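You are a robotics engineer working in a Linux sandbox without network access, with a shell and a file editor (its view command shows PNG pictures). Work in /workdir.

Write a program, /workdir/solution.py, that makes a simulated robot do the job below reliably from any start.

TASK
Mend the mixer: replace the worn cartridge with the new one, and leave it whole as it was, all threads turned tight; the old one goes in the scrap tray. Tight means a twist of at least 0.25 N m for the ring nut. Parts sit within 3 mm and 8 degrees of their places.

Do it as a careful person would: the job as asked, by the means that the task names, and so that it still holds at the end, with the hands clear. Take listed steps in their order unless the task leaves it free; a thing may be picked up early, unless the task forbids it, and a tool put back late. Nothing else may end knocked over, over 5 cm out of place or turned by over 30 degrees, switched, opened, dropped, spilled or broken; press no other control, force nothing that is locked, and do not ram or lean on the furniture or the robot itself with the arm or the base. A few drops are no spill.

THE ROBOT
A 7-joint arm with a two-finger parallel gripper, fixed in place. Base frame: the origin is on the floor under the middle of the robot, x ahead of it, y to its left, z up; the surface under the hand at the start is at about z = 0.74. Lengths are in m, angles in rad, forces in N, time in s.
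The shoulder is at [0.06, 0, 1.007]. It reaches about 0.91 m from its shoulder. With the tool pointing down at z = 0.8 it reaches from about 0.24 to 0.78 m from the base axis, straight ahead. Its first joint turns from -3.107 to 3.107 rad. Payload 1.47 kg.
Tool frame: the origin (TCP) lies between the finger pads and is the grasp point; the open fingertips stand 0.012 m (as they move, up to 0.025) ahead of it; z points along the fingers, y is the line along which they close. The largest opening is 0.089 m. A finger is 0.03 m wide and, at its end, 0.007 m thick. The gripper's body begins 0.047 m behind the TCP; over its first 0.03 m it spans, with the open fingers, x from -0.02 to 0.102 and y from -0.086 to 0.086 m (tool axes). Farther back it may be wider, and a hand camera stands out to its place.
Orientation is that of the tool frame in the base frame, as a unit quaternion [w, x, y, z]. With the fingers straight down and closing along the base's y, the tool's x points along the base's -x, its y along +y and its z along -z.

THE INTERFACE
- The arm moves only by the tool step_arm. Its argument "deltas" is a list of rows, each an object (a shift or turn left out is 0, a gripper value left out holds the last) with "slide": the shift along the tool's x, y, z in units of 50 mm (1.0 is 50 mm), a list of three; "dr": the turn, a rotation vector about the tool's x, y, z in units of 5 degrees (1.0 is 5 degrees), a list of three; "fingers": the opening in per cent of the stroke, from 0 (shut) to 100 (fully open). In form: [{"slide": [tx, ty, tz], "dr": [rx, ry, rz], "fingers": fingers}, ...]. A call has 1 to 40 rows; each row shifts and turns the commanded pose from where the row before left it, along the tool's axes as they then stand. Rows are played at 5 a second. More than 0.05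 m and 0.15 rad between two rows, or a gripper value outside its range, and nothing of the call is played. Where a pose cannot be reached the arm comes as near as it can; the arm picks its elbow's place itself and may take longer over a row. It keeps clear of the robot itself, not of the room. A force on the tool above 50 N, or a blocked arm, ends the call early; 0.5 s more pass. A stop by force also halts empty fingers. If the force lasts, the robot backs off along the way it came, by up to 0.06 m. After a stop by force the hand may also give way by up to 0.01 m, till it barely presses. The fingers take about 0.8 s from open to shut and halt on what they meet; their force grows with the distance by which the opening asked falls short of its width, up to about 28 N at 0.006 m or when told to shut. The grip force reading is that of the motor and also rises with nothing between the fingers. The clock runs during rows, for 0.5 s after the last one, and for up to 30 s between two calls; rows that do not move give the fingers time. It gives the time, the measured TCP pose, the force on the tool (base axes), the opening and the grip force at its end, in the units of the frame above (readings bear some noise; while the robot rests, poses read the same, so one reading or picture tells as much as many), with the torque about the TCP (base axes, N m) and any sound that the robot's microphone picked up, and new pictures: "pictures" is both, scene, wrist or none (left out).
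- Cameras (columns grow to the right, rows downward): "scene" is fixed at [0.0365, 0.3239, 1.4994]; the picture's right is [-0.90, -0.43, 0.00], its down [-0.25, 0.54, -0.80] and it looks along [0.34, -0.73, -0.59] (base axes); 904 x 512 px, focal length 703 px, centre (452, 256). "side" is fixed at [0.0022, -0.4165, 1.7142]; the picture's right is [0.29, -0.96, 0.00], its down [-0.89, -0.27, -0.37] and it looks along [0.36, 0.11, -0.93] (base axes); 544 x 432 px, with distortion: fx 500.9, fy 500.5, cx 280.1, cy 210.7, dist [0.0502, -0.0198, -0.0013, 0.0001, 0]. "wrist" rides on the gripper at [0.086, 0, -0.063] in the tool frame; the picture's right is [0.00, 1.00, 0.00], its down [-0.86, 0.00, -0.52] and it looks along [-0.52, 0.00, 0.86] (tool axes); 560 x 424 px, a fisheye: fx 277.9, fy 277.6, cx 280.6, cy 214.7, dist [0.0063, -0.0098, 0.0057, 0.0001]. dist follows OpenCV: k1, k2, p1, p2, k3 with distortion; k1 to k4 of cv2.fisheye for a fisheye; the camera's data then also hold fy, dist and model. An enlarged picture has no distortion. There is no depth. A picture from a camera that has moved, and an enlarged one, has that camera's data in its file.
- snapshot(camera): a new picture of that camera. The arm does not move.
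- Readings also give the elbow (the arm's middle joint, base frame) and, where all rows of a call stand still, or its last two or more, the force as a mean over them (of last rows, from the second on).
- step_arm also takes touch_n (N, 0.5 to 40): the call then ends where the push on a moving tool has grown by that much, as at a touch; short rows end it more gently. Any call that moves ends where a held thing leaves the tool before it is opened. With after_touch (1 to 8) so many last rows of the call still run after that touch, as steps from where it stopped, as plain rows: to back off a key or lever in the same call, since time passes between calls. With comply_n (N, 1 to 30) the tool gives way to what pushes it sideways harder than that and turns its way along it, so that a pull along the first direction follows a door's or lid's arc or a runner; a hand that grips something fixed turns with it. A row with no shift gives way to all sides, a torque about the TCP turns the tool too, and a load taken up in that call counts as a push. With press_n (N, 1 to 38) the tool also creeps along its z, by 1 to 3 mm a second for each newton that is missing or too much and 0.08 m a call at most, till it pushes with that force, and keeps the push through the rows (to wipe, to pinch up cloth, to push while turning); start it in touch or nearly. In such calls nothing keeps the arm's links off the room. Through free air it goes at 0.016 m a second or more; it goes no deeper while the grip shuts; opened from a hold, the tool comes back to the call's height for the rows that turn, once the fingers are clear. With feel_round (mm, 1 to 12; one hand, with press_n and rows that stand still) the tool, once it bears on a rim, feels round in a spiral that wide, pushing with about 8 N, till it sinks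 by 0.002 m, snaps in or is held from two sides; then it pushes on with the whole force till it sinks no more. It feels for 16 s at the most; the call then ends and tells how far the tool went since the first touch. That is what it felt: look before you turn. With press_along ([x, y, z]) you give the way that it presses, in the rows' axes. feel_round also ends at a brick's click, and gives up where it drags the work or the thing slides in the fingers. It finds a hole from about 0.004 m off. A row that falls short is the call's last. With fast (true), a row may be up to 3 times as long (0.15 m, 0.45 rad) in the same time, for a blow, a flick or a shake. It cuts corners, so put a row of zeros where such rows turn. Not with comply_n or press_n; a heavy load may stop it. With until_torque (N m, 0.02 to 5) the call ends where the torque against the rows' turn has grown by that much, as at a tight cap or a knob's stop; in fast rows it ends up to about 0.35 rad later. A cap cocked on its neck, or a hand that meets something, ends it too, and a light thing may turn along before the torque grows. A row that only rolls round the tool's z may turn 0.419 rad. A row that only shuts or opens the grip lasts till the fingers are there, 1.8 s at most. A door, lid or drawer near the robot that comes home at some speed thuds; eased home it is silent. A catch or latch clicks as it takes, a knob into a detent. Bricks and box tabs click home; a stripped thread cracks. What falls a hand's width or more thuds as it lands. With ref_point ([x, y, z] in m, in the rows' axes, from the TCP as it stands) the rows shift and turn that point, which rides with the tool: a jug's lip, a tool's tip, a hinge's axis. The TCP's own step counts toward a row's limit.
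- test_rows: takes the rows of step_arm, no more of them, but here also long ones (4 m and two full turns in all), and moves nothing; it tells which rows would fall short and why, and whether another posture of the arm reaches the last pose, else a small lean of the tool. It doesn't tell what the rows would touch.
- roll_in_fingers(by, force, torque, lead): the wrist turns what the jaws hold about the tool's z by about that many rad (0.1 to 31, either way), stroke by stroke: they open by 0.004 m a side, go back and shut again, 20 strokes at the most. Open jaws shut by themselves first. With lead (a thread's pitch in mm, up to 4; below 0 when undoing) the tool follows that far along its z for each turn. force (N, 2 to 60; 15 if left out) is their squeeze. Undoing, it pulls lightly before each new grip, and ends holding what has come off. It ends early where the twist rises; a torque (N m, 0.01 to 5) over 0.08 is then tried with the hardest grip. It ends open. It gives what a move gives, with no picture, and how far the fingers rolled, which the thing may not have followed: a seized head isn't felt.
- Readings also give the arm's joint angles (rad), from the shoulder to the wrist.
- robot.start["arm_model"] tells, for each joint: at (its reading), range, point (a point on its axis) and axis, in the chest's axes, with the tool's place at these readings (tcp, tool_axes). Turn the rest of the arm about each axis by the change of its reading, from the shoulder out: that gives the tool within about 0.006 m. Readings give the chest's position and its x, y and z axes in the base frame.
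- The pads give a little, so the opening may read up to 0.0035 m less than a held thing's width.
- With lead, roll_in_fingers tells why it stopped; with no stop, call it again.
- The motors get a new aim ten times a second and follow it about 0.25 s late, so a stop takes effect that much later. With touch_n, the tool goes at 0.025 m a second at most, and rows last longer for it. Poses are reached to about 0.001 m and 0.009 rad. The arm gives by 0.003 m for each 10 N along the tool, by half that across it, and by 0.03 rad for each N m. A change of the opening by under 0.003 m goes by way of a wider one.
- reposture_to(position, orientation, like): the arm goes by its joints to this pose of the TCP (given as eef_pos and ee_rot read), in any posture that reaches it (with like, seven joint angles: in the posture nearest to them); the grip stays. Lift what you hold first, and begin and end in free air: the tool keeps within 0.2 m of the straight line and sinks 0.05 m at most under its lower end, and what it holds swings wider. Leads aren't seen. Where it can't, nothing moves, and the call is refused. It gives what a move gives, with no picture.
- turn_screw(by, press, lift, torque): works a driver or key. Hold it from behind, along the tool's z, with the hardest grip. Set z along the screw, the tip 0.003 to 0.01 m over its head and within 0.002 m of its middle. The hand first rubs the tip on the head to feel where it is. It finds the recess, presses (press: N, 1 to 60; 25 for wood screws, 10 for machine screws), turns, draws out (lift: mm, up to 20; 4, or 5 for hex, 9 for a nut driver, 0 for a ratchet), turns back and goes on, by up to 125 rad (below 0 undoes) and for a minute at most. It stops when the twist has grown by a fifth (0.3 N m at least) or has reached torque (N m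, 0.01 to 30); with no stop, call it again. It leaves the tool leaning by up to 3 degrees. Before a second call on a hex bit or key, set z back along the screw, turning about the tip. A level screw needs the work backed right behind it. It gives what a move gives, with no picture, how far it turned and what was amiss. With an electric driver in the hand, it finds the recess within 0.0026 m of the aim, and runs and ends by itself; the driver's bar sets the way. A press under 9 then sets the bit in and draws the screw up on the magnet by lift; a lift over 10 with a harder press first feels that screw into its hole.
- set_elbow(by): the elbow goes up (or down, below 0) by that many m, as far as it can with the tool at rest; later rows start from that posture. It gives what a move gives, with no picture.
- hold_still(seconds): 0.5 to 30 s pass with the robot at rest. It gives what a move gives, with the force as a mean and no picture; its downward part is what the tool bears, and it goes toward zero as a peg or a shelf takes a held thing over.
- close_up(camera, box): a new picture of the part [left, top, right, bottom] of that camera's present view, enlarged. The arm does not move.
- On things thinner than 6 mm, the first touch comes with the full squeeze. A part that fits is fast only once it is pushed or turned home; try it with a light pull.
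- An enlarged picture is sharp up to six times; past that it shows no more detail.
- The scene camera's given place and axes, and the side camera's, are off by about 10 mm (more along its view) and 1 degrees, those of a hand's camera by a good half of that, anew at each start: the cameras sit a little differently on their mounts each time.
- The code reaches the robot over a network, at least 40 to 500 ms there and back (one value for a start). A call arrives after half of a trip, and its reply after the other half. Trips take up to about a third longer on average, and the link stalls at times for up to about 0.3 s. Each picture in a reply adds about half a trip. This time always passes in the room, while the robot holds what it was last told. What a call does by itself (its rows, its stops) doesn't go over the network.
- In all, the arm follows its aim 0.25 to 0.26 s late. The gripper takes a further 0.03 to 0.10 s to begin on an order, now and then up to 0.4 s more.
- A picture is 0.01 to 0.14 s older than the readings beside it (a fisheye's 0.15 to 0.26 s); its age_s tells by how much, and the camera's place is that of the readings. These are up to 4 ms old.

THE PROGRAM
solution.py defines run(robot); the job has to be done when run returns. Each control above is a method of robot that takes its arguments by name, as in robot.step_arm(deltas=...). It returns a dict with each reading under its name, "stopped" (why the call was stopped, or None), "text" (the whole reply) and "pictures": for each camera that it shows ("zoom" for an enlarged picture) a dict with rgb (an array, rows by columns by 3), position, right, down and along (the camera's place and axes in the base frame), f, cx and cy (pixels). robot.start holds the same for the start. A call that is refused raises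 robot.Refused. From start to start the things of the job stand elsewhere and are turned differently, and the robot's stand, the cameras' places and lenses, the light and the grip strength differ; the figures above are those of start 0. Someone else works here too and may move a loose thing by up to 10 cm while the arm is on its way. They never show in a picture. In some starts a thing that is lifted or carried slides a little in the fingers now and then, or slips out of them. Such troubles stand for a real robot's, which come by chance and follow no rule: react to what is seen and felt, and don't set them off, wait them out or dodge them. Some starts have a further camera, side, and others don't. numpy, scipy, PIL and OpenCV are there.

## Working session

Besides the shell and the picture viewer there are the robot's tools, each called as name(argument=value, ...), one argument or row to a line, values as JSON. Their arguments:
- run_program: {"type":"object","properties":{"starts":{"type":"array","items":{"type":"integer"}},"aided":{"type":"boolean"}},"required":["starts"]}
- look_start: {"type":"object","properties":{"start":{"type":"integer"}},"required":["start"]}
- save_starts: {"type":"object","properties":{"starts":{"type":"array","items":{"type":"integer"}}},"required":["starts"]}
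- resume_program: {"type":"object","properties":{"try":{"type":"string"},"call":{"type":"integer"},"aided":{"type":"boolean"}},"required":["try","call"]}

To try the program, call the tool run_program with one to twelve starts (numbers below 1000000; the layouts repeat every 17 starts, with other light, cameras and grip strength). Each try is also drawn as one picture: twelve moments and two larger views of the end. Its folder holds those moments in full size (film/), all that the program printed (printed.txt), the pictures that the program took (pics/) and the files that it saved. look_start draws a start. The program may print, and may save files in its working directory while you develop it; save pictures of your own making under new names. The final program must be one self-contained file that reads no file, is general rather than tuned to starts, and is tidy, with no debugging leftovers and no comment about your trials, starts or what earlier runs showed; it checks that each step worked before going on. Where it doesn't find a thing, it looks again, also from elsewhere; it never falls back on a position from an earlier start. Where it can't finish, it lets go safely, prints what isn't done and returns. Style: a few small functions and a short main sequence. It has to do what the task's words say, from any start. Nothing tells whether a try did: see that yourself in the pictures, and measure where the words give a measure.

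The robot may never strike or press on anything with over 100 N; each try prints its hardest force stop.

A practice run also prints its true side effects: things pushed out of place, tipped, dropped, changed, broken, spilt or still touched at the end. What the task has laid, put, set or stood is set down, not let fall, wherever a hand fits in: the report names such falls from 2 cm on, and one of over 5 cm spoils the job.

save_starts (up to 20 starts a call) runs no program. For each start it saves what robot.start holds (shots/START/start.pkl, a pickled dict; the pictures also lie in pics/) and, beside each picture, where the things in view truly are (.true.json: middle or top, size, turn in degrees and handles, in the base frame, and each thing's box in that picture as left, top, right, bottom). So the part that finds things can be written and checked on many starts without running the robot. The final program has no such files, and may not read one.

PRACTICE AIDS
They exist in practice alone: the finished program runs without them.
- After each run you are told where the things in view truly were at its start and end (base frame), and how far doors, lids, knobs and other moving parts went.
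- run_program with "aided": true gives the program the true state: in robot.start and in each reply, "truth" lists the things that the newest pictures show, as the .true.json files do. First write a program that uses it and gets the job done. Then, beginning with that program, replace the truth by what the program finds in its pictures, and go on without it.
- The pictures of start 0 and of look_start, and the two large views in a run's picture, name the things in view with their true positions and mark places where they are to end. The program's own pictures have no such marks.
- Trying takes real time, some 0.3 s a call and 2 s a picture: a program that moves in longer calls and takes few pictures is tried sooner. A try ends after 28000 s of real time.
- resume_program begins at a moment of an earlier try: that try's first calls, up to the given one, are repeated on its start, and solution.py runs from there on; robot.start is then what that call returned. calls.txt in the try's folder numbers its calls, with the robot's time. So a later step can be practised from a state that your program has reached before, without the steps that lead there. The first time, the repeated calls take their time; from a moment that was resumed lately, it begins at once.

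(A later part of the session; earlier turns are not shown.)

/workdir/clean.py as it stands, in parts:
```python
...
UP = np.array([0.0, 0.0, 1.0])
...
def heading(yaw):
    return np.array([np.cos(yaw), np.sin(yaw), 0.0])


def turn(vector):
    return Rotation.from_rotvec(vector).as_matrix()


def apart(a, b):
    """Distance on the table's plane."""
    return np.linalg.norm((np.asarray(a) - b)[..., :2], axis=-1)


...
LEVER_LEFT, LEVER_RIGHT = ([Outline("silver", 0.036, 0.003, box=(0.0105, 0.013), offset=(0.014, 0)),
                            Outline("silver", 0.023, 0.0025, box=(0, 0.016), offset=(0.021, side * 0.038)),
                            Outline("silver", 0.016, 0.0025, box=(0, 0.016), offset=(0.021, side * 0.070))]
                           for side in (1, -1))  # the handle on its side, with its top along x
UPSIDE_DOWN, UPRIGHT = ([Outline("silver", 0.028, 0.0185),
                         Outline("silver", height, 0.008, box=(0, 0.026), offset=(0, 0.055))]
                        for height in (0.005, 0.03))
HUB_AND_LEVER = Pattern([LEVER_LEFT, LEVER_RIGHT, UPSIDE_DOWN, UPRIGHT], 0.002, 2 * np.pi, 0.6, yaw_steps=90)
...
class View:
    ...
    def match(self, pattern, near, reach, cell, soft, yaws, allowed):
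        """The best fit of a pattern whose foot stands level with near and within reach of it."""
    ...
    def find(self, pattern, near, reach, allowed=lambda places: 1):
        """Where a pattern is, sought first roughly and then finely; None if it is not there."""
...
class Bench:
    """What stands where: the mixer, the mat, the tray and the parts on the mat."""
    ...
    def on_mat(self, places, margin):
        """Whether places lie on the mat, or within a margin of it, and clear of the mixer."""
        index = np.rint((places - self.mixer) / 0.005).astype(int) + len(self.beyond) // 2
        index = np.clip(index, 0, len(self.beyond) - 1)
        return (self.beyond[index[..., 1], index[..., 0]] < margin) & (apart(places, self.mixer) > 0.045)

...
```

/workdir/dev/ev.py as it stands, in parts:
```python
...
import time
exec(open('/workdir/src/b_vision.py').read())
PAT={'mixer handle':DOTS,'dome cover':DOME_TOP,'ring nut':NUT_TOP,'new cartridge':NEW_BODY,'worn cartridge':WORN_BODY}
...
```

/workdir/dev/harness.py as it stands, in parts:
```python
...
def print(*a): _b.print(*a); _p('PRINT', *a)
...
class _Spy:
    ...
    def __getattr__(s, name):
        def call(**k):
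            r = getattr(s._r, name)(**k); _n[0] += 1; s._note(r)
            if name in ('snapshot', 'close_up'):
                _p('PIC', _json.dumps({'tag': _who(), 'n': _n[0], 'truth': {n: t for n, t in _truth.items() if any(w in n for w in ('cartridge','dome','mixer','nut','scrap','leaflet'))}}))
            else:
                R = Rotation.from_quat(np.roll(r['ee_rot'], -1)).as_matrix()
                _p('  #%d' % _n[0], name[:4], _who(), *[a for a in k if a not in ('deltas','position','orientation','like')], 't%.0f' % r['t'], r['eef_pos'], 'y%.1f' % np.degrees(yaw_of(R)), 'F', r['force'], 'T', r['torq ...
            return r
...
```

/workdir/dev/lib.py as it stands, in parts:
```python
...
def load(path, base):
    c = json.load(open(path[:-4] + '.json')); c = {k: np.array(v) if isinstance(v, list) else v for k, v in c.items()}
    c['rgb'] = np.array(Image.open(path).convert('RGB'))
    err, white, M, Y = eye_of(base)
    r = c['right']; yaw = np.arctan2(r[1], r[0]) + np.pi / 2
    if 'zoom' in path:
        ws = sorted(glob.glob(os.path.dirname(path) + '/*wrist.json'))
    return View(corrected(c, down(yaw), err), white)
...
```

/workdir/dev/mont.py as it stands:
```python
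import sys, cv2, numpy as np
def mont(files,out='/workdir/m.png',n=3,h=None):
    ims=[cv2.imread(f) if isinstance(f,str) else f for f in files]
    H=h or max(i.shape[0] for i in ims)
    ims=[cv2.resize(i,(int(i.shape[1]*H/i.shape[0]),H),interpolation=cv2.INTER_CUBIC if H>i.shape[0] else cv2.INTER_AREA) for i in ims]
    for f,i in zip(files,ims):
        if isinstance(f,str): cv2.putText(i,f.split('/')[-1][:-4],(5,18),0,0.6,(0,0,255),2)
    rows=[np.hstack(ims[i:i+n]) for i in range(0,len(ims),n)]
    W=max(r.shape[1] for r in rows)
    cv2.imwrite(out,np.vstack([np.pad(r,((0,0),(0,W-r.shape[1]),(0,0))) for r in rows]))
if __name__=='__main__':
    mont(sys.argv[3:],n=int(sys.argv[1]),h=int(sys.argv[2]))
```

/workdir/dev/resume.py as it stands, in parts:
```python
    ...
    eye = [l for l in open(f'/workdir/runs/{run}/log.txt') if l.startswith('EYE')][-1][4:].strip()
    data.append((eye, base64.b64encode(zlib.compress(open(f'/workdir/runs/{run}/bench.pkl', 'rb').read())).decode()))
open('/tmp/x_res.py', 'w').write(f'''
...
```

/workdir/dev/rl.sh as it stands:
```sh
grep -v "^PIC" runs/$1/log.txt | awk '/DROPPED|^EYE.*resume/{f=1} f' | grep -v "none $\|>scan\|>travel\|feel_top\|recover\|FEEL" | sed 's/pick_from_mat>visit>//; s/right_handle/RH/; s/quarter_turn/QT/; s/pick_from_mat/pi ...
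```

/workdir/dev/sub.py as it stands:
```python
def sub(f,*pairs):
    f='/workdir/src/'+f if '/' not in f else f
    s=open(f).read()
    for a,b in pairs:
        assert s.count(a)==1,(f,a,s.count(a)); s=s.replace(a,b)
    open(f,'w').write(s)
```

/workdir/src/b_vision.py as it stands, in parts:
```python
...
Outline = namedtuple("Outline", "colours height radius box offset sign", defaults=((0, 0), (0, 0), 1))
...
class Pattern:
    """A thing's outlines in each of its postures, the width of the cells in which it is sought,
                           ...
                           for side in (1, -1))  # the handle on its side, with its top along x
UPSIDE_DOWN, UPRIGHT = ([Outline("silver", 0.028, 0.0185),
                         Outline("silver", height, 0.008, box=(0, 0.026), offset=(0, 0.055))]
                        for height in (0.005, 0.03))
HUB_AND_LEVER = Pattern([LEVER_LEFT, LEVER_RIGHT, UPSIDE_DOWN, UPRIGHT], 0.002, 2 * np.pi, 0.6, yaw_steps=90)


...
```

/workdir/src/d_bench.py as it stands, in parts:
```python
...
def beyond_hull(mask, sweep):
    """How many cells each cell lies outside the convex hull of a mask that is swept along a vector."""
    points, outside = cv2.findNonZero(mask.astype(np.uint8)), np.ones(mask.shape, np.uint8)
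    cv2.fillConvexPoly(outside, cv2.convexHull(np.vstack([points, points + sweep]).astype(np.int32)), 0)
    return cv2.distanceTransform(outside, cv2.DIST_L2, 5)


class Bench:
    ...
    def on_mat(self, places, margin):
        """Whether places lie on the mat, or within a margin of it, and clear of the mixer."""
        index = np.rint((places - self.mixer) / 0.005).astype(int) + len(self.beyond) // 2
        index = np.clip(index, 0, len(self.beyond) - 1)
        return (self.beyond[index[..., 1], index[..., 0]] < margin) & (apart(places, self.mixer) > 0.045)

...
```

```bash
cd /workdir; cat dev/picof.py; cat dev/lib.py | head -60; ls dev; ls runs/052_start11/pics | wc -l
```

```text
import sys,glob,re
def picof(run,n):
    """file of the picture taken in harness call n"""
    L=[l for l in open(f'/workdir/runs/{run}/log.txt') if l.startswith('PIC')]
    k=[int(re.search(r'"n": (\d+)',l).group(1)) for l in L].index(int(n))
    fs=[f for f in sorted(glob.glob(f'/workdir/runs/{run}/pics/*.png')) if '/000_' not in f]
    return fs[k] if len(fs)==len(L) else (len(fs),len(L))
if __name__=='__main__': print(*[picof(sys.argv[1],n) for n in sys.argv[2:]])
import json, glob, os, sys
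exec(open('/workdir/clean.py').read())
from PIL import Image
np.set_printoptions(precision=4, suppress=True, linewidth=200)
def eye_of(run):
    e = json.loads([l for l in open(f'/workdir/runs/{run}/log.txt') if l.startswith('EYE')][-1][4:])
    return np.array(e[0]), np.array(e[1]), np.array(e[2]), e[3]
_TOOL = np.array([[0, 1, 0], [-0.857, 0, -0.515], [-0.515, 0, 0.857]])
def load(path, base):
    c = json.load(open(path[:-4] + '.json')); c = {k: np.array(v) if isinstance(v, list) else v for k, v in c.items()}
    c['rgb'] = np.array(Image.open(path).convert('RGB'))
    err, white, M, Y = eye_of(base)
    r = c['right']; yaw = np.arctan2(r[1], r[0]) + np.pi / 2
    if 'zoom' in path:
        ws = sorted(glob.glob(os.path.dirname(path) + '/*wrist.json'))
    return View(corrected(c, down(yaw), err), white)
def plan(view, centre, yaw, h, half=0.07, cell=0.0004):
    pts = grid(np.zeros(3), half, cell) @ turn(-yaw * UP) + centre + h * UP
    im = np.nan_to_num(resample(view.camera, view.rgb, pts))[::-1].astype(np.uint8).copy()
    n = len(im) // 2
    for k in range(-7, 8):
        for j in range(-7, 8): cv2.circle(im, (int(n + k * 0.01 / cell), int(n + j * 0.01 / cell)), 2 if k == j == 0 else 1, (0, 255, 0), -1)
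    return im
aided.py
base.py
build.sh
col.py
col2.py
ctx.sh
ev.py
fix.json
geo.py
harness.py
lib.py
mont.py
picof.py
pics.py
resume.py
rl.sh
sub.py
sum.py
t1.py
t2.py
t3.py
t4.py
turnmap.py
vis0.py
x_centre.py
x_drop.py
x_look.py
x_meas.py
x_push.py
x_resid.py
x_right.py
x_right2.py
x_slip.py
x_tip.py
284
```

```bash
cd /workdir; for r in 019_start208 023_start204 024_start219 033_start241 033_start242 019_start209 019_start210 023_start222 033_start248 019_start205; do echo == $r; grep -v "^PIC" runs/$r/log.txt | grep -B5 -m1 "slipped" | cut -c1-190 | sed 's/ j [-0-9. ]*/ /; s/ T [-0-9.]* / /; s/step //'; done
```

```text
== 019_start208
  #336 pick_from_mat>grasp touch_n t606 [0.3937, 0.3048, 0.7689] y89.2 F [0.1, 0.1, 0.5] o 0.0558 
  #337 pick_from_mat>grasp t607 [0.3937, 0.3045, 0.7688] y89.2 F [1.1, 0.6, 0.4] o 0.0376 
  #338 pick_from_mat>lift t609 [0.3941, 0.3048, 0.7801] y89.2 F [-0.2, -0.6, -1.4] o 0.0376 
  #339 pick_from_mat>lift t610 [0.394, 0.3044, 0.819] y89.4 F [-0.5, -1.0, -0.4] o 0.0376 
  #340 pick_from_mat>lift t612 [0.3938, 0.3049, 0.9604] y89.4 F [-0.4, 0.2, 0.1] o 0.0001 thud 
PRINT Setback: the handle slipped out of the fingers
== 023_start204
POSE handle 556 [-0.089 -0.091] yaw -179 room 0.018
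  #59 park>travel t104 [0.4351, -0.2654, 0.9615] y90.1 F [-0.1, -0.9, -0.7] o 0.0375 
  #60 park>travel t107 [0.3456, -0.175, 0.9585] y90.0 F [0.3, -0.8, -1.4] o 0.0375 
  #61 park t108 [0.3457, -0.1754, 0.9586] y89.8 F [0.3, -1.0, -0.8] o 0.0375 
  #63 park>set_down t111 [0.3445, -0.1758, 0.8328] y89.8 F [-1.0, 0.0, -0.2] o 0.0 stopped in row 13: the held thing left the tool; the commanded pose is
PRINT Setback: the handle slipped out of the fingers
== 024_start219
  #53 pick_from_mixer>grasp t89 [0.3659, 0.4844, 0.911] y-0.5 F [0.3, -1.1, 0.2] o 0.0554 
  #54 pick_from_mixer>grasp touch_n t91 [0.3644, 0.4852, 0.8888] y-0.5 F [0.2, 0.1, 0.7] o 0.0554 
  #55 pick_from_mixer>grasp t92 [0.3644, 0.4848, 0.8888] y-0.5 F [-0.8, -0.7, 0.5] o 0.0376 
  #56 pick_from_mixer>lift t94 [0.3642, 0.4846, 0.9009] y-0.5 F [0.5, -0.4, -0.5] o 0.0376 pop 
  #57 pick_from_mixer>lift t96 [0.3648, 0.4846, 0.9598] y-0.1 F [-0.3, 0.3, -0.3] o 0.0 thud stopped in row 5: the held thing left the tool; the commanded pose is
PRINT Setback: the handle slipped out of the fingers
== 033_start241
  #55 pick_from_mixer>lift t99 [0.3652, 0.5836, 0.9608] y-0.7 F [0.6, -0.2, -1.2] o 0.0376 
POSE handle 1480 [-0.159 -0.042] yaw 1 room 0.018
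  #56 park>travel t111 [0.2045, 0.5456, 0.9602] y-0.2 F [0.3, -0.8, -1.2] o 0.0376 
  #57 park t112 [0.205, 0.5458, 0.9603] y-0.2 F [0.3, 0.2, -0.5] o 0.0376 
  #59 park>set_down t116 [0.2051, 0.5458, 0.8502] y-0.2 F [-0.1, -0.4, -1.0] o 0.0001 stopped in row 11: the held thing left the tool; the commanded pose is
PRINT Setback: the handle slipped out of the fingers
== 033_start242
POSE handle 1358 [ 0.01 -0.11] yaw -68 room 0.016
  #57 park>travel t101 [0.3652, 0.4842, 0.9601] y-68.0 F [0.7, -0.4, -0.4] o 0.0376 
  #58 park>travel t103 [0.3749, 0.3744, 0.9605] y-67.7 F [0.1, 1.0, -0.6] o 0.0376 
  #59 park t104 [0.375, 0.3745, 0.9604] y-67.7 F [0.8, 0.6, -1.3] o 0.0376 
  #61 park>set_down t107 [0.3744, 0.3743, 0.8656] y-67.7 F [-0.8, 0.5, -0.9] o 0.0002 stopped in row 10: the held thing left the tool; the commanded pose is
PRINT Setback: the handle slipped out of the fingers
== 019_start209
  #181 pick_from_mat>grasp t321 [0.4246, 0.3549, 0.8453] y96.6 F [-1.0, 0.2, 0.5] o 0.0269 
  #182 pick_from_mat>grasp touch_n t323 [0.4248, 0.3551, 0.8232] y96.6 F [0.3, -0.6, -0.6] o 0.0269 
  #183 pick_from_mat>grasp t324 [0.4247, 0.3551, 0.8233] y96.6 F [-0.4, 0.6, -0.5] o 0.0091 
  #184 pick_from_mat>lift t326 [0.425, 0.3549, 0.8358] y96.6 F [0.8, 0.1, -0.4] o 0.0086 
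  #185 pick_from_mat>lift t327 [0.425, 0.3544, 0.8739] y96.6 F [-0.1, 0.0, 0.1] o 0.0 
PRINT Setback: the new cartridge slipped out of the fingers
== 019_start210
  #189 pick_from_mat>grasp t360 [0.2596, -0.3543, 0.8481] y38.1 F [-0.2, -0.1, 0.0] o 0.0266 
  #190 pick_from_mat>grasp touch_n t362 [0.2602, -0.3558, 0.8239] y38.1 F [-0.3, 0.0, 0.5] o 0.0266 
  #191 pick_from_mat>grasp t364 [0.2601, -0.3557, 0.824] y38.1 F [0.5, -0.2, 0.2] o 0.0092 
  #192 pick_from_mat>lift t365 [0.2608, -0.3553, 0.8359] y38.1 F [-0.7, 1.2, -1.3] o 0.0092 
  #193 pick_from_mat>lift t367 [0.2606, -0.3555, 0.8739] y38.1 F [-0.1, 0.5, -0.6] o 0.0 
PRINT Setback: the new cartridge slipped out of the fingers
== 023_start222
  #196 pick_from_mat>grasp t358 [0.6598, 0.331, 0.8439] y148.6 F [-1.0, 0.2, -0.1] o 0.0269 
  #197 pick_from_mat>grasp touch_n t360 [0.6601, 0.3299, 0.8249] y148.7 F [0.4, 0.7, 0.2] o 0.0269 
  #198 pick_from_mat>grasp t362 [0.6599, 0.3298, 0.8246] y148.7 F [-0.9, 0.2, 0.6] o 0.009 
  #199 pick_from_mat>lift t363 [0.6596, 0.3301, 0.8371] y148.7 F [-0.1, 0.1, -1.0] o 0.009 
  #200 pick_from_mat>lift t366 [0.661, 0.33, 0.9226] y148.7 F [-0.8, -0.1, 1.4] o 0.0 stopped in row 9: the held thing left the tool; the commanded pose is 
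PRINT Setback: the new cartridge slipped out of the fingers
== 033_start248
  #195 pick_from_mat>grasp t415 [0.4264, 0.4093, 0.8455] y-38.0 F [-0.4, 0.6, -0.3] o 0.0269 
  #196 pick_from_mat>grasp touch_n t417 [0.4266, 0.4085, 0.8233] y-38.0 F [-0.6, -0.4, 0.0] o 0.0269 
  #197 pick_from_mat>grasp t418 [0.4267, 0.4086, 0.8237] y-38.0 F [-0.5, 1.0, -0.8] o 0.0093 
  #198 pick_from_mat>lift t420 [0.4271, 0.4093, 0.8364] y-38.0 F [0.0, -0.1, -1.3] o 0.0093 
  #199 pick_from_mat>lift t422 [0.4263, 0.4091, 0.9109] y-38.0 F [0.1, 0.0, 0.7] o 0.0 stopped in row 8: the held thing left the tool; the commanded pose is 
PRINT Setback: the new cartridge slipped out of the fingers
== 019_start205
POSE ring nut 634 [-0.045 -0.135] yaw -180 room 0.012
  #141 repo park>travel t248 [0.4641, 0.4853, 0.9598] y175.8 F [-0.3, 0.4, -1.5] o 0.0485 
  #142 park>travel t250 [0.4186, 0.3514, 0.9602] y-179.9 F [1.0, 0.3, -0.4] o 0.0485 
  #143 park t250 [0.4188, 0.3517, 0.96] y180.0 F [-1.2, -0.3, -1.1] o 0.0485 
  #145 park>set_down t253 [0.4204, 0.3469, 0.7833] y180.0 F [-0.5, -0.4, -0.4] o 0.0212 
PRINT Setback: the ring nut slipped out of the fingers
```

```bash
cd /workdir; grep -n "FIND.*toppled" runs/052_start3/log.txt | head -12 | cut -c1-60;  python3 dev/mont.py 3 420 $(python3 dev/picof.py 052_start11 124 128 116) $(python3 dev/picof.py 052_start3 160 167 163)
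```

```text
158:FIND 117 toppled reach 0.250 0.73 [0.2385 0.4995 0.7398]
163:FIND 120 toppled reach 0.110 0.66 [0.2368 0.499  0.7398]
206:FIND 158 toppled reach 0.110 none 
212:FIND 163 toppled reach 0.250 0.61 [0.2433 0.4455 0.7398]
218:FIND 167 toppled reach 0.110 0.62 [0.239  0.442  0.7398]
260:FIND 204 toppled reach 0.110 none 
266:FIND 209 toppled reach 0.250 none 
271:FIND 213 toppled reach 0.250 none 
276:FIND 217 toppled reach 0.250 none 
281:FIND 221 toppled reach 0.250 none 
286:FIND 225 toppled reach 0.320 none 
291:FIND 229 toppled reach 0.320 none Traceback (most recent call last):
  File "/workdir/dev/picof.py", line 8, in <module>
    if __name__=='__main__': print(*[picof(sys.argv[1],n) for n in sys.argv[2:]])
                                     ~~~~~^^^^^^^^^^^^^^^
  File "/workdir/dev/picof.py", line 5, in picof
    k=[int(re.search(r'"n": (\d+)',l).group(1)) for l in L].index(int(n))
ValueError: 160 is not in list
```

View /workdir/m.png

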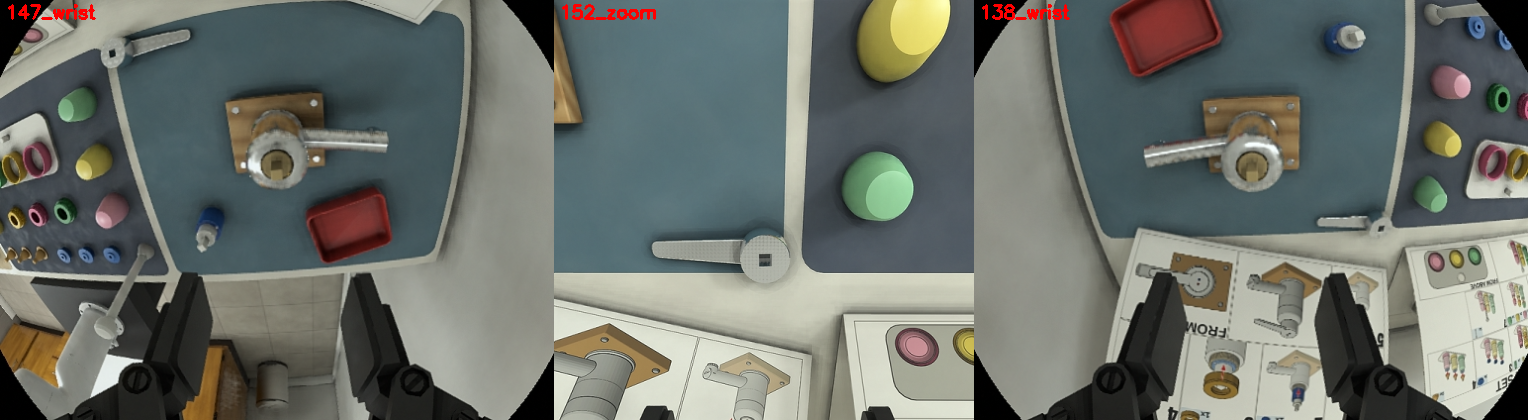

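```bash
cd /workdir; python3 dev/mont.py 4 380 $(python3 dev/picof.py 052_start3 158 163 167 204 209 213 217 221)
```

```text
(no output)
```

View /workdir/m.png

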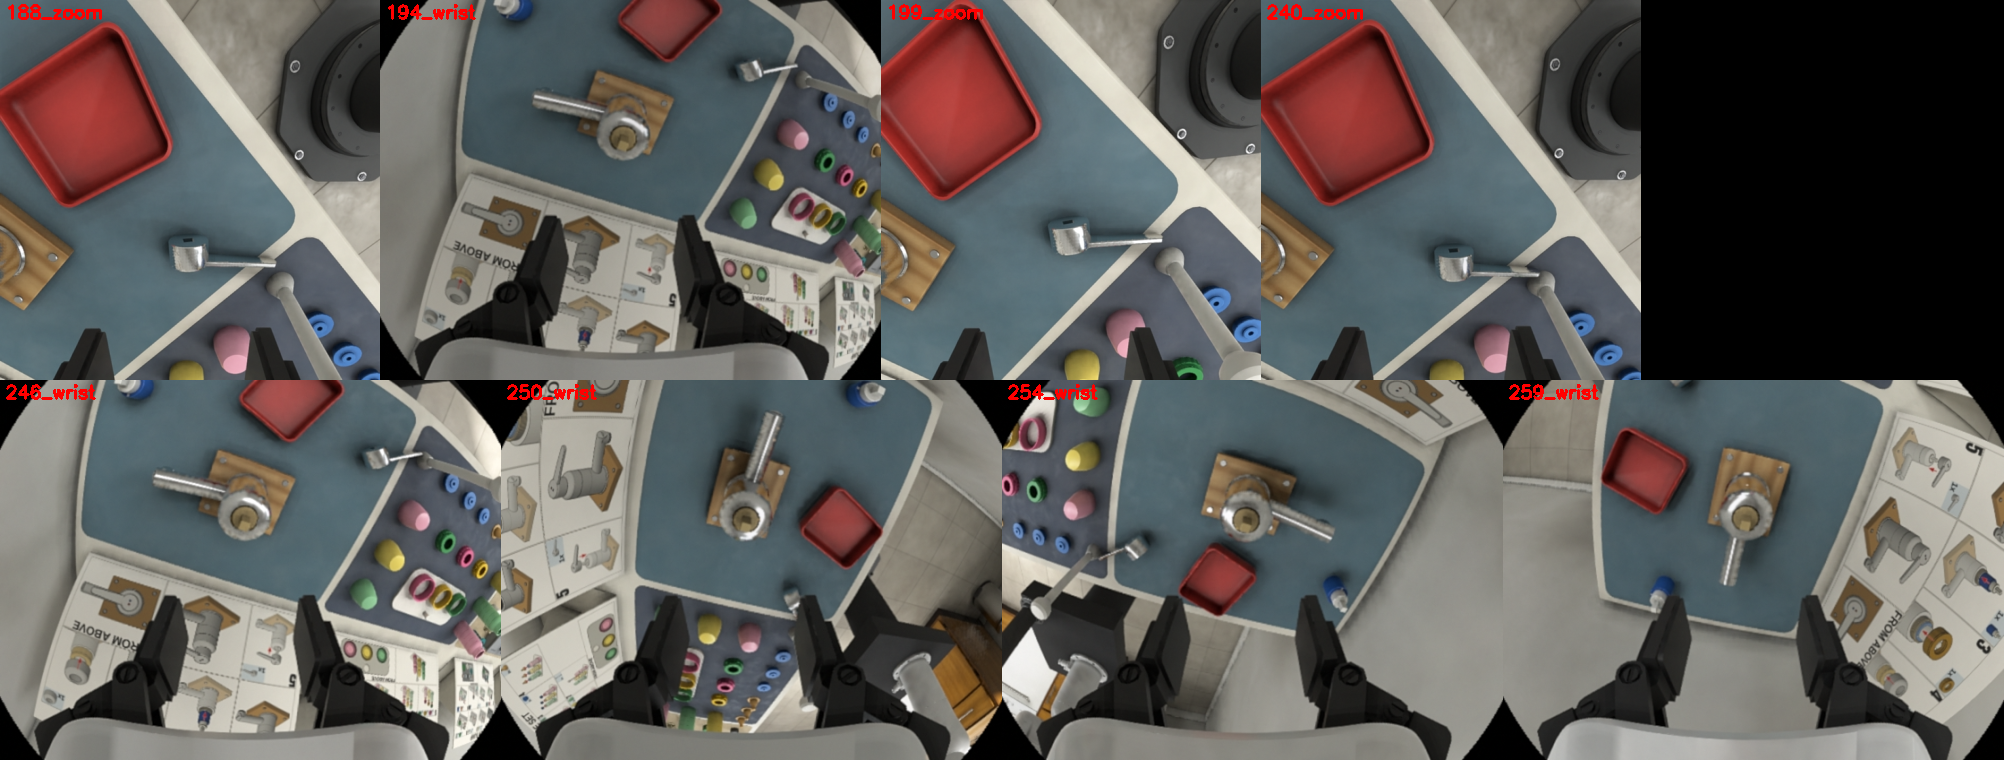

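```bash
cd /workdir; cat dev/x_right2.py | head -40; cat > dev/evtop.py <<'EOF'
exec(open('/workdir/dev/lib.py').read())
import pickle, re
from multiprocessing import Pool
cv2.setNumThreads(1)
HUB_AND_LEVER.least_score = 0.3
NAMES = {id(LEVER_LEFT): 'L', id(LEVER_RIGHT): 'R', id(UPSIDE_DOWN): 'D', id(UPRIGHT): 'U'}
def bench_of(run):
    d = pickle.load(open(f'/workdir/runs/{run}/bench.pkl', 'rb')); b = Bench.__new__(Bench); vars(b).update(d); return b
def jobs(run):
    L = open(f'/workdir/runs/{run}/log.txt').read().split('\n')
    fs = [f for f in sorted(glob.glob(f'/workdir/runs/{run}/pics/*.png')) if '/000_' not in f]
    k = -1; out = []; seen = set(); state = None
    for i, l in enumerate(L):
        m = re.match(r'PRINT (DROPPED|TURNED) \((\[.*\]), (.*), (.*)\)', l)
        if m: state = (tuple(json.loads(m.group(2))), float(m.group(3)), float(m.group(4)))
        if 'slipped' in l or '>lift' in l: state = None
        if l.startswith('PIC'):
            k += 1; j = json.loads(l[4:])
            if state and 'scan' in j['tag']:
                c = json.load(open(fs[k][:-4] + '.json')); key = (state, tuple(np.round(c['position'], 2)))
                if key not in seen: seen.add(key); out.append((run, fs[k], j['n'], state))
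    return out
def do(a):
    run, f, n, state = a; b = bench_of(run); v = load(f, run)
    hub = np.array(state[0]) - 0.036 * heading(np.radians(state[1])); hub[2] = b.mixer[2]
    low, high = b.spots.min(0), b.spots.max(0)
    t = v.find(HUB_AND_LEVER, hub, 0.02)
    fa = v.find(HUB_AND_LEVER, (low + high) / 2, (high - low).max() / 2 + 0.06, lambda p: b.on_mat(p, 0.06) & (apart(p, hub) > 0.1))
    L = lambda p: ((p - b.mixer) @ turn(b.yaw * UP))[:2].round(2)
    return run, state, n, t and (round(float(t.score), 2), NAMES[id(t.posture)]), fa and (round(float(fa.score), 2), NAMES[id(fa.posture)], L(fa.place), round(float(b.beyond[tuple((np.rint((fa.place - b.mixer) / 0.005).astype(int) + len(b.beyond) // 2)[1::-1])]), 3))
if __name__ == '__main__':
    J = sum([jobs(os.path.basename(r)) for r in sorted(glob.glob('/workdir/runs/052_*'))], [])
    print(len(J)); R = Pool(os.cpu_count()).map(do, J); pickle.dump(R, open('/tmp/top.pkl', 'wb'))
    from itertools import groupby
    for k, g in groupby(R, lambda r: r[:2]):
        g = list(g); print(k, ' '.join('%.2f%s' % r[3] if r[3] else '-' for r in g))
        print('     false', *['%.2f%s%s%.3f' % r[4] for r in g if r[4] and r[4][0] > 0.48])
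EOF
nproc; time python3 dev/evtop.py
```

```text
def _run(robot):
    job = _job(robot); arm = job.arm
    place, yaw = job.mixer + np.array([-0.06, -0.14, 0]), np.radians(-157.5)
    out = []
    def st(tag):
        robot.snapshot(camera='wrist')
        t = _truth['mixer handle']; out.append(f"{tag}:{t['tilt']}@{t['centre'][2] - 0.74:.3f}/{arm.pos[2] - place[2]:.3f}")
    arm.lean = PRE
    grip = place + DX * heading(yaw) + H * UP - tip_length(TOPPLED.width) * down(yaw, arm.lean)[:, 2]
    arm.settle(grip + 0.04 * UP)
    arm.move(grip, step=0.004, touch_n=7)
    job.close_on(TOPPLED); st('b')
    arm.go(grip + 0.012 * UP, step=0.004)
    arm.lean = LEAN
    arm.go(grip + 0.012 * UP, step=0.004)
    arm.move(arm.level(place[2] + 0.02), step=0.001, touch_n=3); st('c')
    arm.fingers(TOPPLED.width + 0.004); st('d')
    arm.fingers(TOPPLED.width + FINGER_PLAY); st('e')
    for k in range(3):
        arm.go(arm.pos - 0.012 * heading(yaw) + 0.001 * UP, step=0.004); st('f')
    print(*out)
PRE, LEAN, DX, H = -0.52, 1.0, 0.005, 0.0165
2
88
Still running in the background as job /tmp/bash_jobs.1000/a0e52ae818ca (pid 9310).
```

```bash
cat /tmp/bash_jobs.1000/a0e52ae818ca/stdout; ps aux --sort=-%cpu | head -4 | cut -c1-150
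```

```text
def _run(robot):
    job = _job(robot); arm = job.arm
    place, yaw = job.mixer + np.array([-0.06, -0.14, 0]), np.radians(-157.5)
    out = []
    def st(tag):
        robot.snapshot(camera='wrist')
        t = _truth['mixer handle']; out.append(f"{tag}:{t['tilt']}@{t['centre'][2] - 0.74:.3f}/{arm.pos[2] - place[2]:.3f}")
    arm.lean = PRE
    grip = place + DX * heading(yaw) + H * UP - tip_length(TOPPLED.width) * down(yaw, arm.lean)[:, 2]
    arm.settle(grip + 0.04 * UP)
    arm.move(grip, step=0.004, touch_n=7)
    job.close_on(TOPPLED); st('b')
    arm.go(grip + 0.012 * UP, step=0.004)
    arm.lean = LEAN
    arm.go(grip + 0.012 * UP, step=0.004)
    arm.move(arm.level(place[2] + 0.02), step=0.001, touch_n=3); st('c')
    arm.fingers(TOPPLED.width + 0.004); st('d')
    arm.fingers(TOPPLED.width + FINGER_PLAY); st('e')
    for k in range(3):
        arm.go(arm.pos - 0.012 * heading(yaw) + 0.001 * UP, step=0.004); st('f')
    print(*out)
PRE, LEAN, DX, H = -0.52, 1.0, 0.005, 0.0165
2
88
USER       PID %CPU %MEM    VSZ   RSS TTY      STAT START   TIME COMMAND
root      7236  0.4  0.0      0     0 ?        I    02:38   0:34 [kdamond.0]
```

```bash
tail -n +23 /tmp/bash_jobs.1000/a0e52ae818ca/stdout; cat /tmp/bash_jobs.1000/a0e52ae818ca/stderr
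```

```text
2
88
('052_start11', ((0.569, -0.322, 0.753), -91.0, 175.0)) 0.49U 0.52D 0.57U - - - 0.55D 0.56D 0.49U 0.49U - - 0.52U 0.52U 0.45U 0.51U
     false 0.56U[-0.19 -0.22]0.000 0.56L[-0.06  0.17]0.015 0.49U[0.07 0.16]0.000 0.50U[-0.19 -0.22]0.000 0.50U[ 0.24 -0.22]0.000 0.51U[0.07 0.16]0.000 0.49U[ 0.23 -0.22]0.000 0.52U[-0.23 -0.17]0.025
('052_start16', ((0.516, -0.198, 0.754), 73.0, 90.0)) 0.71L 0.69L 0.66L - - - 0.74L 0.73L 0.74L 0.76L
     false 0.57U[-0.19 -0.22]0.000 0.57L[0.23 0.14]0.000 0.49U[-0.19 -0.22]0.000
('052_start2', ((0.535, -0.032, 0.754), 31.0, 90.0)) 0.58L 0.44D 0.62L - - - 0.55L 0.58L 0.59L 0.61L - 0.69L 0.68L 0.45L - 0.43D
     false 0.55U[-0.19 -0.22]0.000 0.50U[-0.18 -0.21]0.000 0.55R[-0.01  0.17]0.020 0.54U[-0.19 -0.21]0.000 0.53U[-0.19 -0.21]0.000 0.54U[-0.19 -0.22]0.000 0.55U[-0.19 -0.21]0.000 0.55U[-0.19 -0.22]0.000 0.55U[-0.19 -0.22]0.000
('052_start3', ((0.27, 0.513, 0.753), 22.0, 175.0)) 0.81D 0.70U 0.78D 0.68D 0.53D 0.73U 0.73D 0.74U 0.72D 0.74D 0.75D
     false 0.50U[-0.16 -0.22]0.000 0.56U[-0.18 -0.2 ]0.000 0.52U[-0.18 -0.21]0.000 0.51U[-0.18 -0.21]0.000 0.56U[-0.18 -0.21]0.000 0.51U[-0.18 -0.21]0.000 0.49L[0.05 0.17]0.020
('052_start3', ((0.203, 0.431, 0.754), -133.0, 90.0)) 0.61L
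     false 0.49L[0.05 0.17]0.020
('052_start3', ((0.191, 0.437, 0.754), -134.0, 90.0)) 0.59L 0.46U 0.59L - - 0.56L 0.55L 0.56L 0.59L 0.59L 0.52L 0.58L
     false
('052_start3', ((0.191, 0.438, 0.754), -137.0, 90.0)) 0.60L
     false 0.49R[0.09 0.17]0.015
('052_start3', ((0.205, 0.432, 0.754), -130.0, 90.0)) 0.61L
     false
('052_start7', ((0.371, -0.22, 0.753), -48.0, 175.0)) 0.62D 0.43D 0.58U 0.53D - 0.66D 0.59D 0.56D 0.61D -
     false 0.51U[-0.18 -0.22]0.000 0.57U[-0.19 -0.21]0.000 0.53U[-0.19 -0.21]0.000 0.58U[-0.19 -0.22]0.000 0.55U[-0.19 -0.22]0.000 0.57U[-0.19 -0.22]0.000
('052_start8', ((0.26, 0.583, 0.753), 64.0, 175.0)) 0.59D 0.62D 0.53D 0.53D 0.67U - 0.59D 0.65D 0.60D 0.57D
     false 0.49U[-0.18 -0.22]0.000 0.56L[-0.18  0.12]0.000 0.53U[-0.18 -0.21]0.000 0.53U[-0.18 -0.2 ]0.000 0.54U[-0.18 -0.21]0.000

real	21m15.449s
user	39m53.485s
sys	1m13.756s
```

```bash
cd /workdir; cat > /tmp/e.py <<'EOF'
exec(open('/workdir/dev/sub.py').read())
sub('b_vision.py',
 ('''UPSIDE_DOWN, UPRIGHT = ([Outline("silver", 0.028, 0.0185),
                         Outline("silver", height, 0.008, box=(0, 0.026), offset=(0, 0.055))]
                        for height in (0.005, 0.03))
HUB_AND_LEVER = Pattern([LEVER_LEFT, LEVER_RIGHT, UPSIDE_DOWN, UPRIGHT], 0.002, 2 * np.pi, 0.6, yaw_steps=90)
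''', '''UPSIDE_DOWN = [Outline("silver", 0.029, 0.0185), Outline("silver", 0.005, 0.008, box=(0, 0.026), offset=(0, 0.055))]
HUB_AND_LEVER = Pattern([LEVER_LEFT, LEVER_RIGHT, UPSIDE_DOWN], 0.002, 2 * np.pi, 0.5, yaw_steps=90)
'''))
sub('d_bench.py',
 ('''    """How many cells each cell lies outside the convex hull of a mask that is swept along a vector."""''',
  '''    """Signed distance of each cell, in cells, from the convex hull of a mask swept along a vector."""'''),
 ('return cv2.distanceTransform(outside, cv2.DIST_L2, 5)', 'return cv2.distanceTransform(outside, cv2.DIST_L2, 5) - cv2.distanceTransform(1 - outside, cv2.DIST_L2, 5)'),
 ('''        """Whether places lie on the mat, or within a margin of it, and clear of the mixer."""''',
  '''        """How far to trust finds at some places: less at the mat's edge, where the white table shows,
        and not at all on the mixer or more than a margin off the mat."""'''),
 ('''        return (self.beyond[index[..., 1], index[..., 0]] < margin) & (apart(places, self.mixer) > 0.045)''',
  '''        beyond = self.beyond[index[..., 1], index[..., 0]]
        return np.interp(beyond, (-0.03, -0.01), (1, 0.85)) * (beyond < margin) * (apart(places, self.mixer) > 0.045)'''),
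)
EOF
python3 /tmp/e.py; dev/build.sh
```

```text
1055 clean.py
```

run_program(
  starts=[208,204,219,241,242,205],
  aided=true,
)

```text
start 208: the program ran to its end; ended at 1090 s after 573 calls; force stops 0; side effects: none; picture: runs/053_start208/film.png
truly, at the start (base frame, m): new cartridge middle [0.241, 0.375, 0.777], turned -15.0 degrees; dome cover middle [0.365, 0.485, 0.843], turned 0.0 degrees; mixer handle middle [0.401, 0.485, 0.878], turned 0.0 degrees; scrap top [0.554, 0.442, 0.744], turned -178.0 degrees; carrier handle middle [0.127, 0.315, 0.828], turned 0.0 degrees; pink hood middle [0.105, 0.405, 0.763], turned 0.0 degrees
truly, at the end (base frame, m): new cartridge middle [0.365, 0.485, 0.84], turned 0.0 degrees; dome cover middle [0.365, 0.485, 0.843], turned 0.0 degrees; mixer handle middle [0.401, 0.484, 0.878], turned -1.0 degrees; worn cartridge middle [0.543, 0.431, 0.781], turned 90.0 degrees; scrap top [0.554, 0.442, 0.744], turned -178.0 degrees; tap leaflet middle [0.376, 0.714, 0.873], turned -5.0 degrees; scrap tray middle [0.554, 0.442, 0.754], turned -178.0 degrees; carrier handle middle [0.127, 0.315, 0.828], turned 0.0 degrees; yellow hood middle [0.105, 0.485, 0.763], turned 0.0 degrees; pink hood middle [0.105, 0.405, 0.763], turned 0.0 degrees; green hood middle [0.105, 0.57, 0.763], turned 0.0 degrees; vent insert middle [0.057, 0.315, 0.749], turned 0.0 degrees
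Setback: the handle slipped out of the fingers
The mixer is mended.

start 204: the program ran to its end; ended at 721 s after 419 calls; force stops 0; side effects: none; picture: runs/053_start204/film.png
truly, at the start (base frame, m): new cartridge middle [0.248, -0.276, 0.777], turned 17.0 degrees; dome cover middle [0.435, -0.265, 0.843], turned -90.0 degrees; mixer handle middle [0.435, -0.301, 0.878], turned -90.0 degrees; scrap top [0.407, -0.417, 0.744], turned 114.0 degrees
truly, at the end (base frame, m): new cartridge middle [0.435, -0.265, 0.84], turned -90.0 degrees; dome cover middle [0.435, -0.265, 0.843], turned -86.0 degrees; mixer handle middle [0.435, -0.301, 0.878], turned -90.0 degrees; worn cartridge middle [0.398, -0.427, 0.781], turned 23.0 degrees; scrap top [0.407, -0.417, 0.744], turned 114.0 degrees; tap leaflet middle [0.643, -0.272, 0.873], turned -88.0 degrees; scrap tray middle [0.407, -0.417, 0.754], turned 114.0 degrees; carrier handle middle [0.265, -0.027, 0.828], turned -90.0 degrees; yellow hood middle [0.435, -0.005, 0.763], turned -90.0 degrees; pink hood middle [0.355, -0.005, 0.763], turned -90.0 degrees; green hood middle [0.52, -0.005, 0.763], turned -90.0 degrees; vent insert middle [0.265, 0.043, 0.749], turned -90.0 degrees
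The mixer is mended.

start 219: the program ran to its end; ended at 699 s after 406 calls; force stops 0; side effects: none; picture: runs/053_start219/film.png
truly, at the start (base frame, m): new cartridge middle [0.532, 0.41, 0.777], turned 115.0 degrees; dome cover middle [0.365, 0.485, 0.843], turned 0.0 degrees; mixer handle middle [0.401, 0.485, 0.878], turned 0.0 degrees; scrap top [0.326, 0.332, 0.744], turned 139.0 degrees; carrier handle middle [0.127, 0.315, 0.828], turned 0.0 degrees; green collar middle [-0.01, 0.41, 0.749], turned 0.0 degrees; pink hood middle [0.105, 0.405, 0.763], turned 0.0 degrees; vent insert middle [-0.009, 0.315, 0.749], turned 0.0 degrees; vent insert middle [0.057, 0.315, 0.749], turned 0.0 degrees; vent insert middle [-0.075, 0.315, 0.749], turned 0.0 degrees; pink collar middle [-0.095, 0.41, 0.749], turned 0.0 degrees; yellow hood middle [0.105, 0.485, 0.763], turned 0.0 degrees; bottle teat middle [-0.164, 0.315, 0.758], turned 0.0 degrees; yellow collar middle [-0.18, 0.41, 0.749], turned 0.0 degrees; bottle carrier middle [-0.095, 0.533, 0.753], turned 0.0 degrees; green hood middle [0.105, 0.57, 0.763], turned 0.0 degrees
truly, at the end (base frame, m): new cartridge middle [0.365, 0.485, 0.84], turned 180.0 degrees; dome cover middle [0.365, 0.485, 0.843], turned 180.0 degrees; mixer handle middle [0.401, 0.485, 0.878], turned 1.0 degrees; worn cartridge middle [0.327, 0.332, 0.781], turned 68.0 degrees; scrap top [0.326, 0.332, 0.744], turned 139.0 degrees; tap leaflet middle [0.373, 0.698, 0.873], turned 2.0 degrees; scrap tray middle [0.326, 0.332, 0.754], turned 139.0 degrees; carrier handle middle [0.127, 0.315, 0.828], turned 0.0 degrees; yellow hood middle [0.105, 0.485, 0.763], turned 0.0 degrees; pink hood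 middle [0.105, 0.405, 0.763], turned 0.0 degrees; green hood middle [0.105, 0.57, 0.763], turned 0.0 degrees; vent insert middle [0.057, 0.315, 0.749], turned 0.0 degrees
The mixer is mended.

start 241: the program ran to its end; ended at 781 s after 416 calls; force stops 0; side effects: none; picture: runs/053_start241/film.png
truly, at the start (base frame, m): new cartridge middle [0.554, 0.483, 0.777], turned 91.0 degrees; dome cover middle [0.365, 0.585, 0.843], turned 0.0 degrees; mixer handle middle [0.401, 0.585, 0.878], turned 0.0 degrees; scrap top [0.36, 0.434, 0.744], turned -20.0 degrees; carrier handle middle [0.127, 0.415, 0.828], turned 0.0 degrees; scrap tray middle [0.36, 0.434, 0.754], turned -20.0 degrees
truly, at the end (base frame, m): new cartridge middle [0.365, 0.585, 0.84], turned 0.0 degrees; dome cover middle [0.365, 0.585, 0.843], turned 0.0 degrees; mixer handle middle [0.401, 0.585, 0.878], turned 0.0 degrees; worn cartridge middle [0.356, 0.432, 0.781], turned 97.0 degrees; scrap top [0.36, 0.434, 0.744], turned -20.0 degrees; scrap tray middle [0.36, 0.434, 0.754], turned -20.0 degrees; tap leaflet middle [0.385, 0.859, 0.873], turned 1.0 degrees; carrier handle middle [0.127, 0.415, 0.828], turned 0.0 degrees; yellow hood middle [0.105, 0.585, 0.763], turned 0.0 degrees; pink hood middle [0.105, 0.505, 0.763], turned 0.0 degrees; green hood middle [0.105, 0.67, 0.763], turned 0.0 degrees; vent insert middle [0.057, 0.415, 0.749], turned 0.0 degrees
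Setback: the new cartridge slipped out of the fingers
The mixer is mended.

start 242: the program ran to its end; ended at 1096 s after 683 calls; force stops 0; side effects: none; picture: runs/053_start242/film.png
truly, at the start (base frame, m): new cartridge middle [0.241, 0.375, 0.777], turned -15.0 degrees; dome cover middle [0.365, 0.485, 0.843], turned 0.0 degrees; mixer handle middle [0.401, 0.485, 0.878], turned 0.0 degrees; scrap top [0.554, 0.442, 0.744], turned -178.0 degrees; carrier handle middle [0.127, 0.315, 0.828], turned 0.0 degrees
truly, at the end (base frame, m): new cartridge middle [0.365, 0.485, 0.84], turned 0.0 degrees; ring nut middle [0.465, 0.354, 0.748], turned 63.0 degrees; dome cover middle [0.217, 0.494, 0.754], turned 0.0 degrees; mixer handle middle [0.447, 0.379, 0.758], turned -53.0 degrees; worn cartridge middle [0.544, 0.43, 0.781], turned 90.0 degrees; scrap top [0.554, 0.442, 0.744], turned -178.0 degrees; tap leaflet middle [0.376, 0.714, 0.873], turned -5.0 degrees; scrap tray middle [0.554, 0.442, 0.754], turned -178.0 degrees; carrier handle middle [0.127, 0.315, 0.828], turned 0.0 degrees; yellow hood middle [0.105, 0.485, 0.763], turned 0.0 degrees; pink hood middle [0.105, 0.405, 0.763], turned 0.0 degrees; green hood middle [0.105, 0.57, 0.763], turned 0.0 degrees; vent insert middle [0.057, 0.315, 0.749], turned 0.0 degrees
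Setback: the ring nut is no longer where it was
Setback: the ring nut is no longer where it was
Setback: the ring nut is no longer where it was
Setback: the ring nut was not found
Setback: the ring nut is no longer where it was
Setback: the ring nut was not found
Not done: screw the ring nut tight; put on the dome; put on the handle

start 205: the program ran to its end; ended at 696 s after 428 calls; force stops 0; side effects: none; picture: runs/053_start205/film.png
truly, at the start (base frame, m): new cartridge middle [0.659, 0.331, 0.777], turned 148.0 degrees; dome cover middle [0.465, 0.485, 0.843], turned 0.0 degrees; mixer handle middle [0.501, 0.485, 0.878], turned 0.0 degrees; scrap top [0.517, 0.345, 0.744], turned -92.0 degrees; carrier handle middle [0.227, 0.315, 0.828], turned 0.0 degrees; green collar middle [0.09, 0.41, 0.749], turned 0.0 degrees; pink hood middle [0.205, 0.405, 0.763], turned 0.0 degrees; vent insert middle [0.091, 0.315, 0.749], turned 0.0 degrees; pink collar middle [0.005, 0.41, 0.749], turned 0.0 degrees; vent insert middle [0.025, 0.315, 0.749], turned 0.0 degrees; vent insert middle [0.157, 0.315, 0.749], turned 0.0 degrees; yellow hood middle [0.205, 0.485, 0.763], turned 0.0 degrees; bottle teat middle [-0.064, 0.315, 0.758], turned 0.0 degrees; yellow collar middle [-0.08, 0.41, 0.749], turned 0.0 degrees; bottle carrier middle [0.005, 0.532, 0.753], turned 0.0 degrees; green hood middle [0.205, 0.57, 0.763], turned 0.0 degrees
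truly, at the end (base frame, m): new cartridge middle [0.465, 0.485, 0.84], turned 180.0 degrees; dome cover middle [0.465, 0.485, 0.843], turned 8.0 degrees; mixer handle middle [0.501, 0.485, 0.878], turned -1.0 degrees; worn cartridge middle [0.517, 0.345, 0.781], turned 45.0 degrees; scrap top [0.517, 0.345, 0.744], turned -92.0 degrees; scrap tray middle [0.517, 0.345, 0.754], turned -92.0 degrees; tap leaflet middle [0.476, 0.745, 0.873], turned 5.0 degrees; carrier handle middle [0.227, 0.315, 0.828], turned 0.0 degrees; yellow hood middle [0.205, 0.485, 0.763], turned 0.0 degrees; pink hood middle [0.205, 0.405, 0.763], turned 0.0 degrees; green hood middle [0.205, 0.57, 0.763], turned 0.0 degrees; vent insert middle [0.157, 0.315, 0.749], turned 0.0 degrees
The mixer is mended.
```

```bash
cd /workdir; grep -v "^PIC" runs/053_start242/log.txt | grep "FIND.*ring\|POSE\|PRINT" | grep -v "0\.[23].. none" | head -50; grep "^PIC" runs/053_start242/log.txt | python3 -c "
import sys,json
last=None
for l in sys.stdin:
    j=json.loads(l[4:]); t=j['truth']; s=[(k,t[k].get('centre'),t[k].get('yaw')) for k in ('ring nut','mixer handle') if k in t]
    if s!=last: print(j['n'],j['tag'],s)
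    last=s"
```

```text
POSE handle 1357 [ 0.01 -0.11] yaw -68 room 0.023
POSE dome 1357 [-0.15  0.01] yaw -0 room 0.012
POSE ring nut 1357 [ 0.099 -0.131] yaw 180 room 0.016
POSE worn cartridge 25 [ 0.172 -0.055] yaw 90 room 0.020
POSE worn cartridge 25 [ 0.177 -0.055] yaw 90 room 0.016
POSE new cartridge 1 [-0.126 -0.11 ] yaw -13 room 0.022
POSE ring nut 1 [ 0.099 -0.131] yaw 180 room 0.016
FIND 209 ring nut reach 0.110 0.96 [0.4644 0.3538 0.7396] err 0.6
FIND 212 ring nut reach 0.015 none 
PRINT Setback: the ring nut is no longer where it was
POSE ring nut 1 [ 0.099 -0.131] yaw 180 room 0.016
FIND 218 ring nut reach 0.110 none 
FIND 239 ring nut reach 0.320 0.54 [0.4641 0.3543 0.7396] err 0.9
POSE ring nut 1 [ 0.099 -0.131] yaw 180 room 0.016
FIND 244 ring nut reach 0.110 0.51 [0.4641 0.354  0.7396] err 0.9
FIND 247 ring nut reach 0.015 none 
PRINT Setback: the ring nut is no longer where it was
POSE ring nut 1 [ 0.099 -0.131] yaw -23 room -0.004
FIND 255 ring nut reach 0.110 none 
FIND 276 ring nut reach 0.320 0.54 [0.4643 0.3543 0.7396] err 0.8
POSE ring nut 1 [ 0.099 -0.131] yaw 180 room 0.016
FIND 281 ring nut reach 0.110 none 
FIND 302 ring nut reach 0.320 0.54 [0.464  0.3543 0.7396] err 1.0
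POSE ring nut 1 [ 0.098 -0.131] yaw -23 room -0.004
FIND 307 ring nut reach 0.110 none 
FIND 329 ring nut reach 0.320 0.55 [0.4641 0.3543 0.7396] err 0.9
POSE ring nut 1 [ 0.099 -0.131] yaw 180 room 0.016
FIND 334 ring nut reach 0.110 none 
FIND 355 ring nut reach 0.320 0.54 [0.4638 0.3544 0.7396] err 1.2
POSE ring nut 1 [ 0.098 -0.131] yaw -23 room -0.004
FIND 360 ring nut reach 0.110 0.50 [0.464  0.3538 0.7396] err 1.0
FIND 363 ring nut reach 0.015 none 
PRINT Setback: the ring nut is no longer where it was
POSE ring nut 1 [ 0.098 -0.131] yaw 180 room 0.016
FIND 371 ring nut reach 0.110 none 
FIND 392 ring nut reach 0.320 0.54 [0.4641 0.3541 0.7396] err 0.9
POSE ring nut 1 [ 0.099 -0.131] yaw -23 room -0.004
FIND 397 ring nut reach 0.110 none 
FIND 418 ring nut reach 0.320 0.55 [0.4643 0.3541 0.7396] err 0.7
POSE ring nut 1 [ 0.099 -0.131] yaw 180 room 0.016
FIND 423 ring nut reach 0.110 none 
FIND 444 ring nut reach 0.320 0.54 [0.464  0.3543 0.7396] err 1.0
POSE ring nut 1 [ 0.098 -0.131] yaw -23 room -0.004
FIND 449 ring nut reach 0.110 none 
FIND 470 ring nut reach 0.320 0.54 [0.4641 0.3544 0.7396] err 1.0
POSE ring nut 1 [ 0.099 -0.131] yaw 180 room 0.016
FIND 475 ring nut reach 0.110 none 
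FIND 496 ring nut reach 0.320 0.54 [0.4638 0.3546 0.7396] err 1.3
POSE ring nut 1 [ 0.098 -0.13 ] yaw -23 room -0.004
FIND 501 ring nut reach 0.110 none 
4 survey>survey>find_mixer [('mixer handle', [0.401, 0.485, 0.878], 0.0)]
58 park [('mixer handle', [0.388, 0.34, 0.95], -68.0)]
84 park [('ring nut', [0.365, 0.485, 0.837], 0.0), ('mixer handle', [0.389, 0.341, 0.758], -68.0)]
140 park [('ring nut', [0.464, 0.354, 0.942], 63.0), ('mixer handle', [0.389, 0.341, 0.758], -68.0)]
164 scrap>visit [('ring nut', [0.465, 0.354, 0.748], 63.0), ('mixer handle', [0.389, 0.341, 0.758], -68.0)]
212 pick_from_mat [('ring nut', [0.465, 0.354, 0.748], 63.0), ('mixer handle', [0.447, 0.379, 0.758], -53.0)]
```

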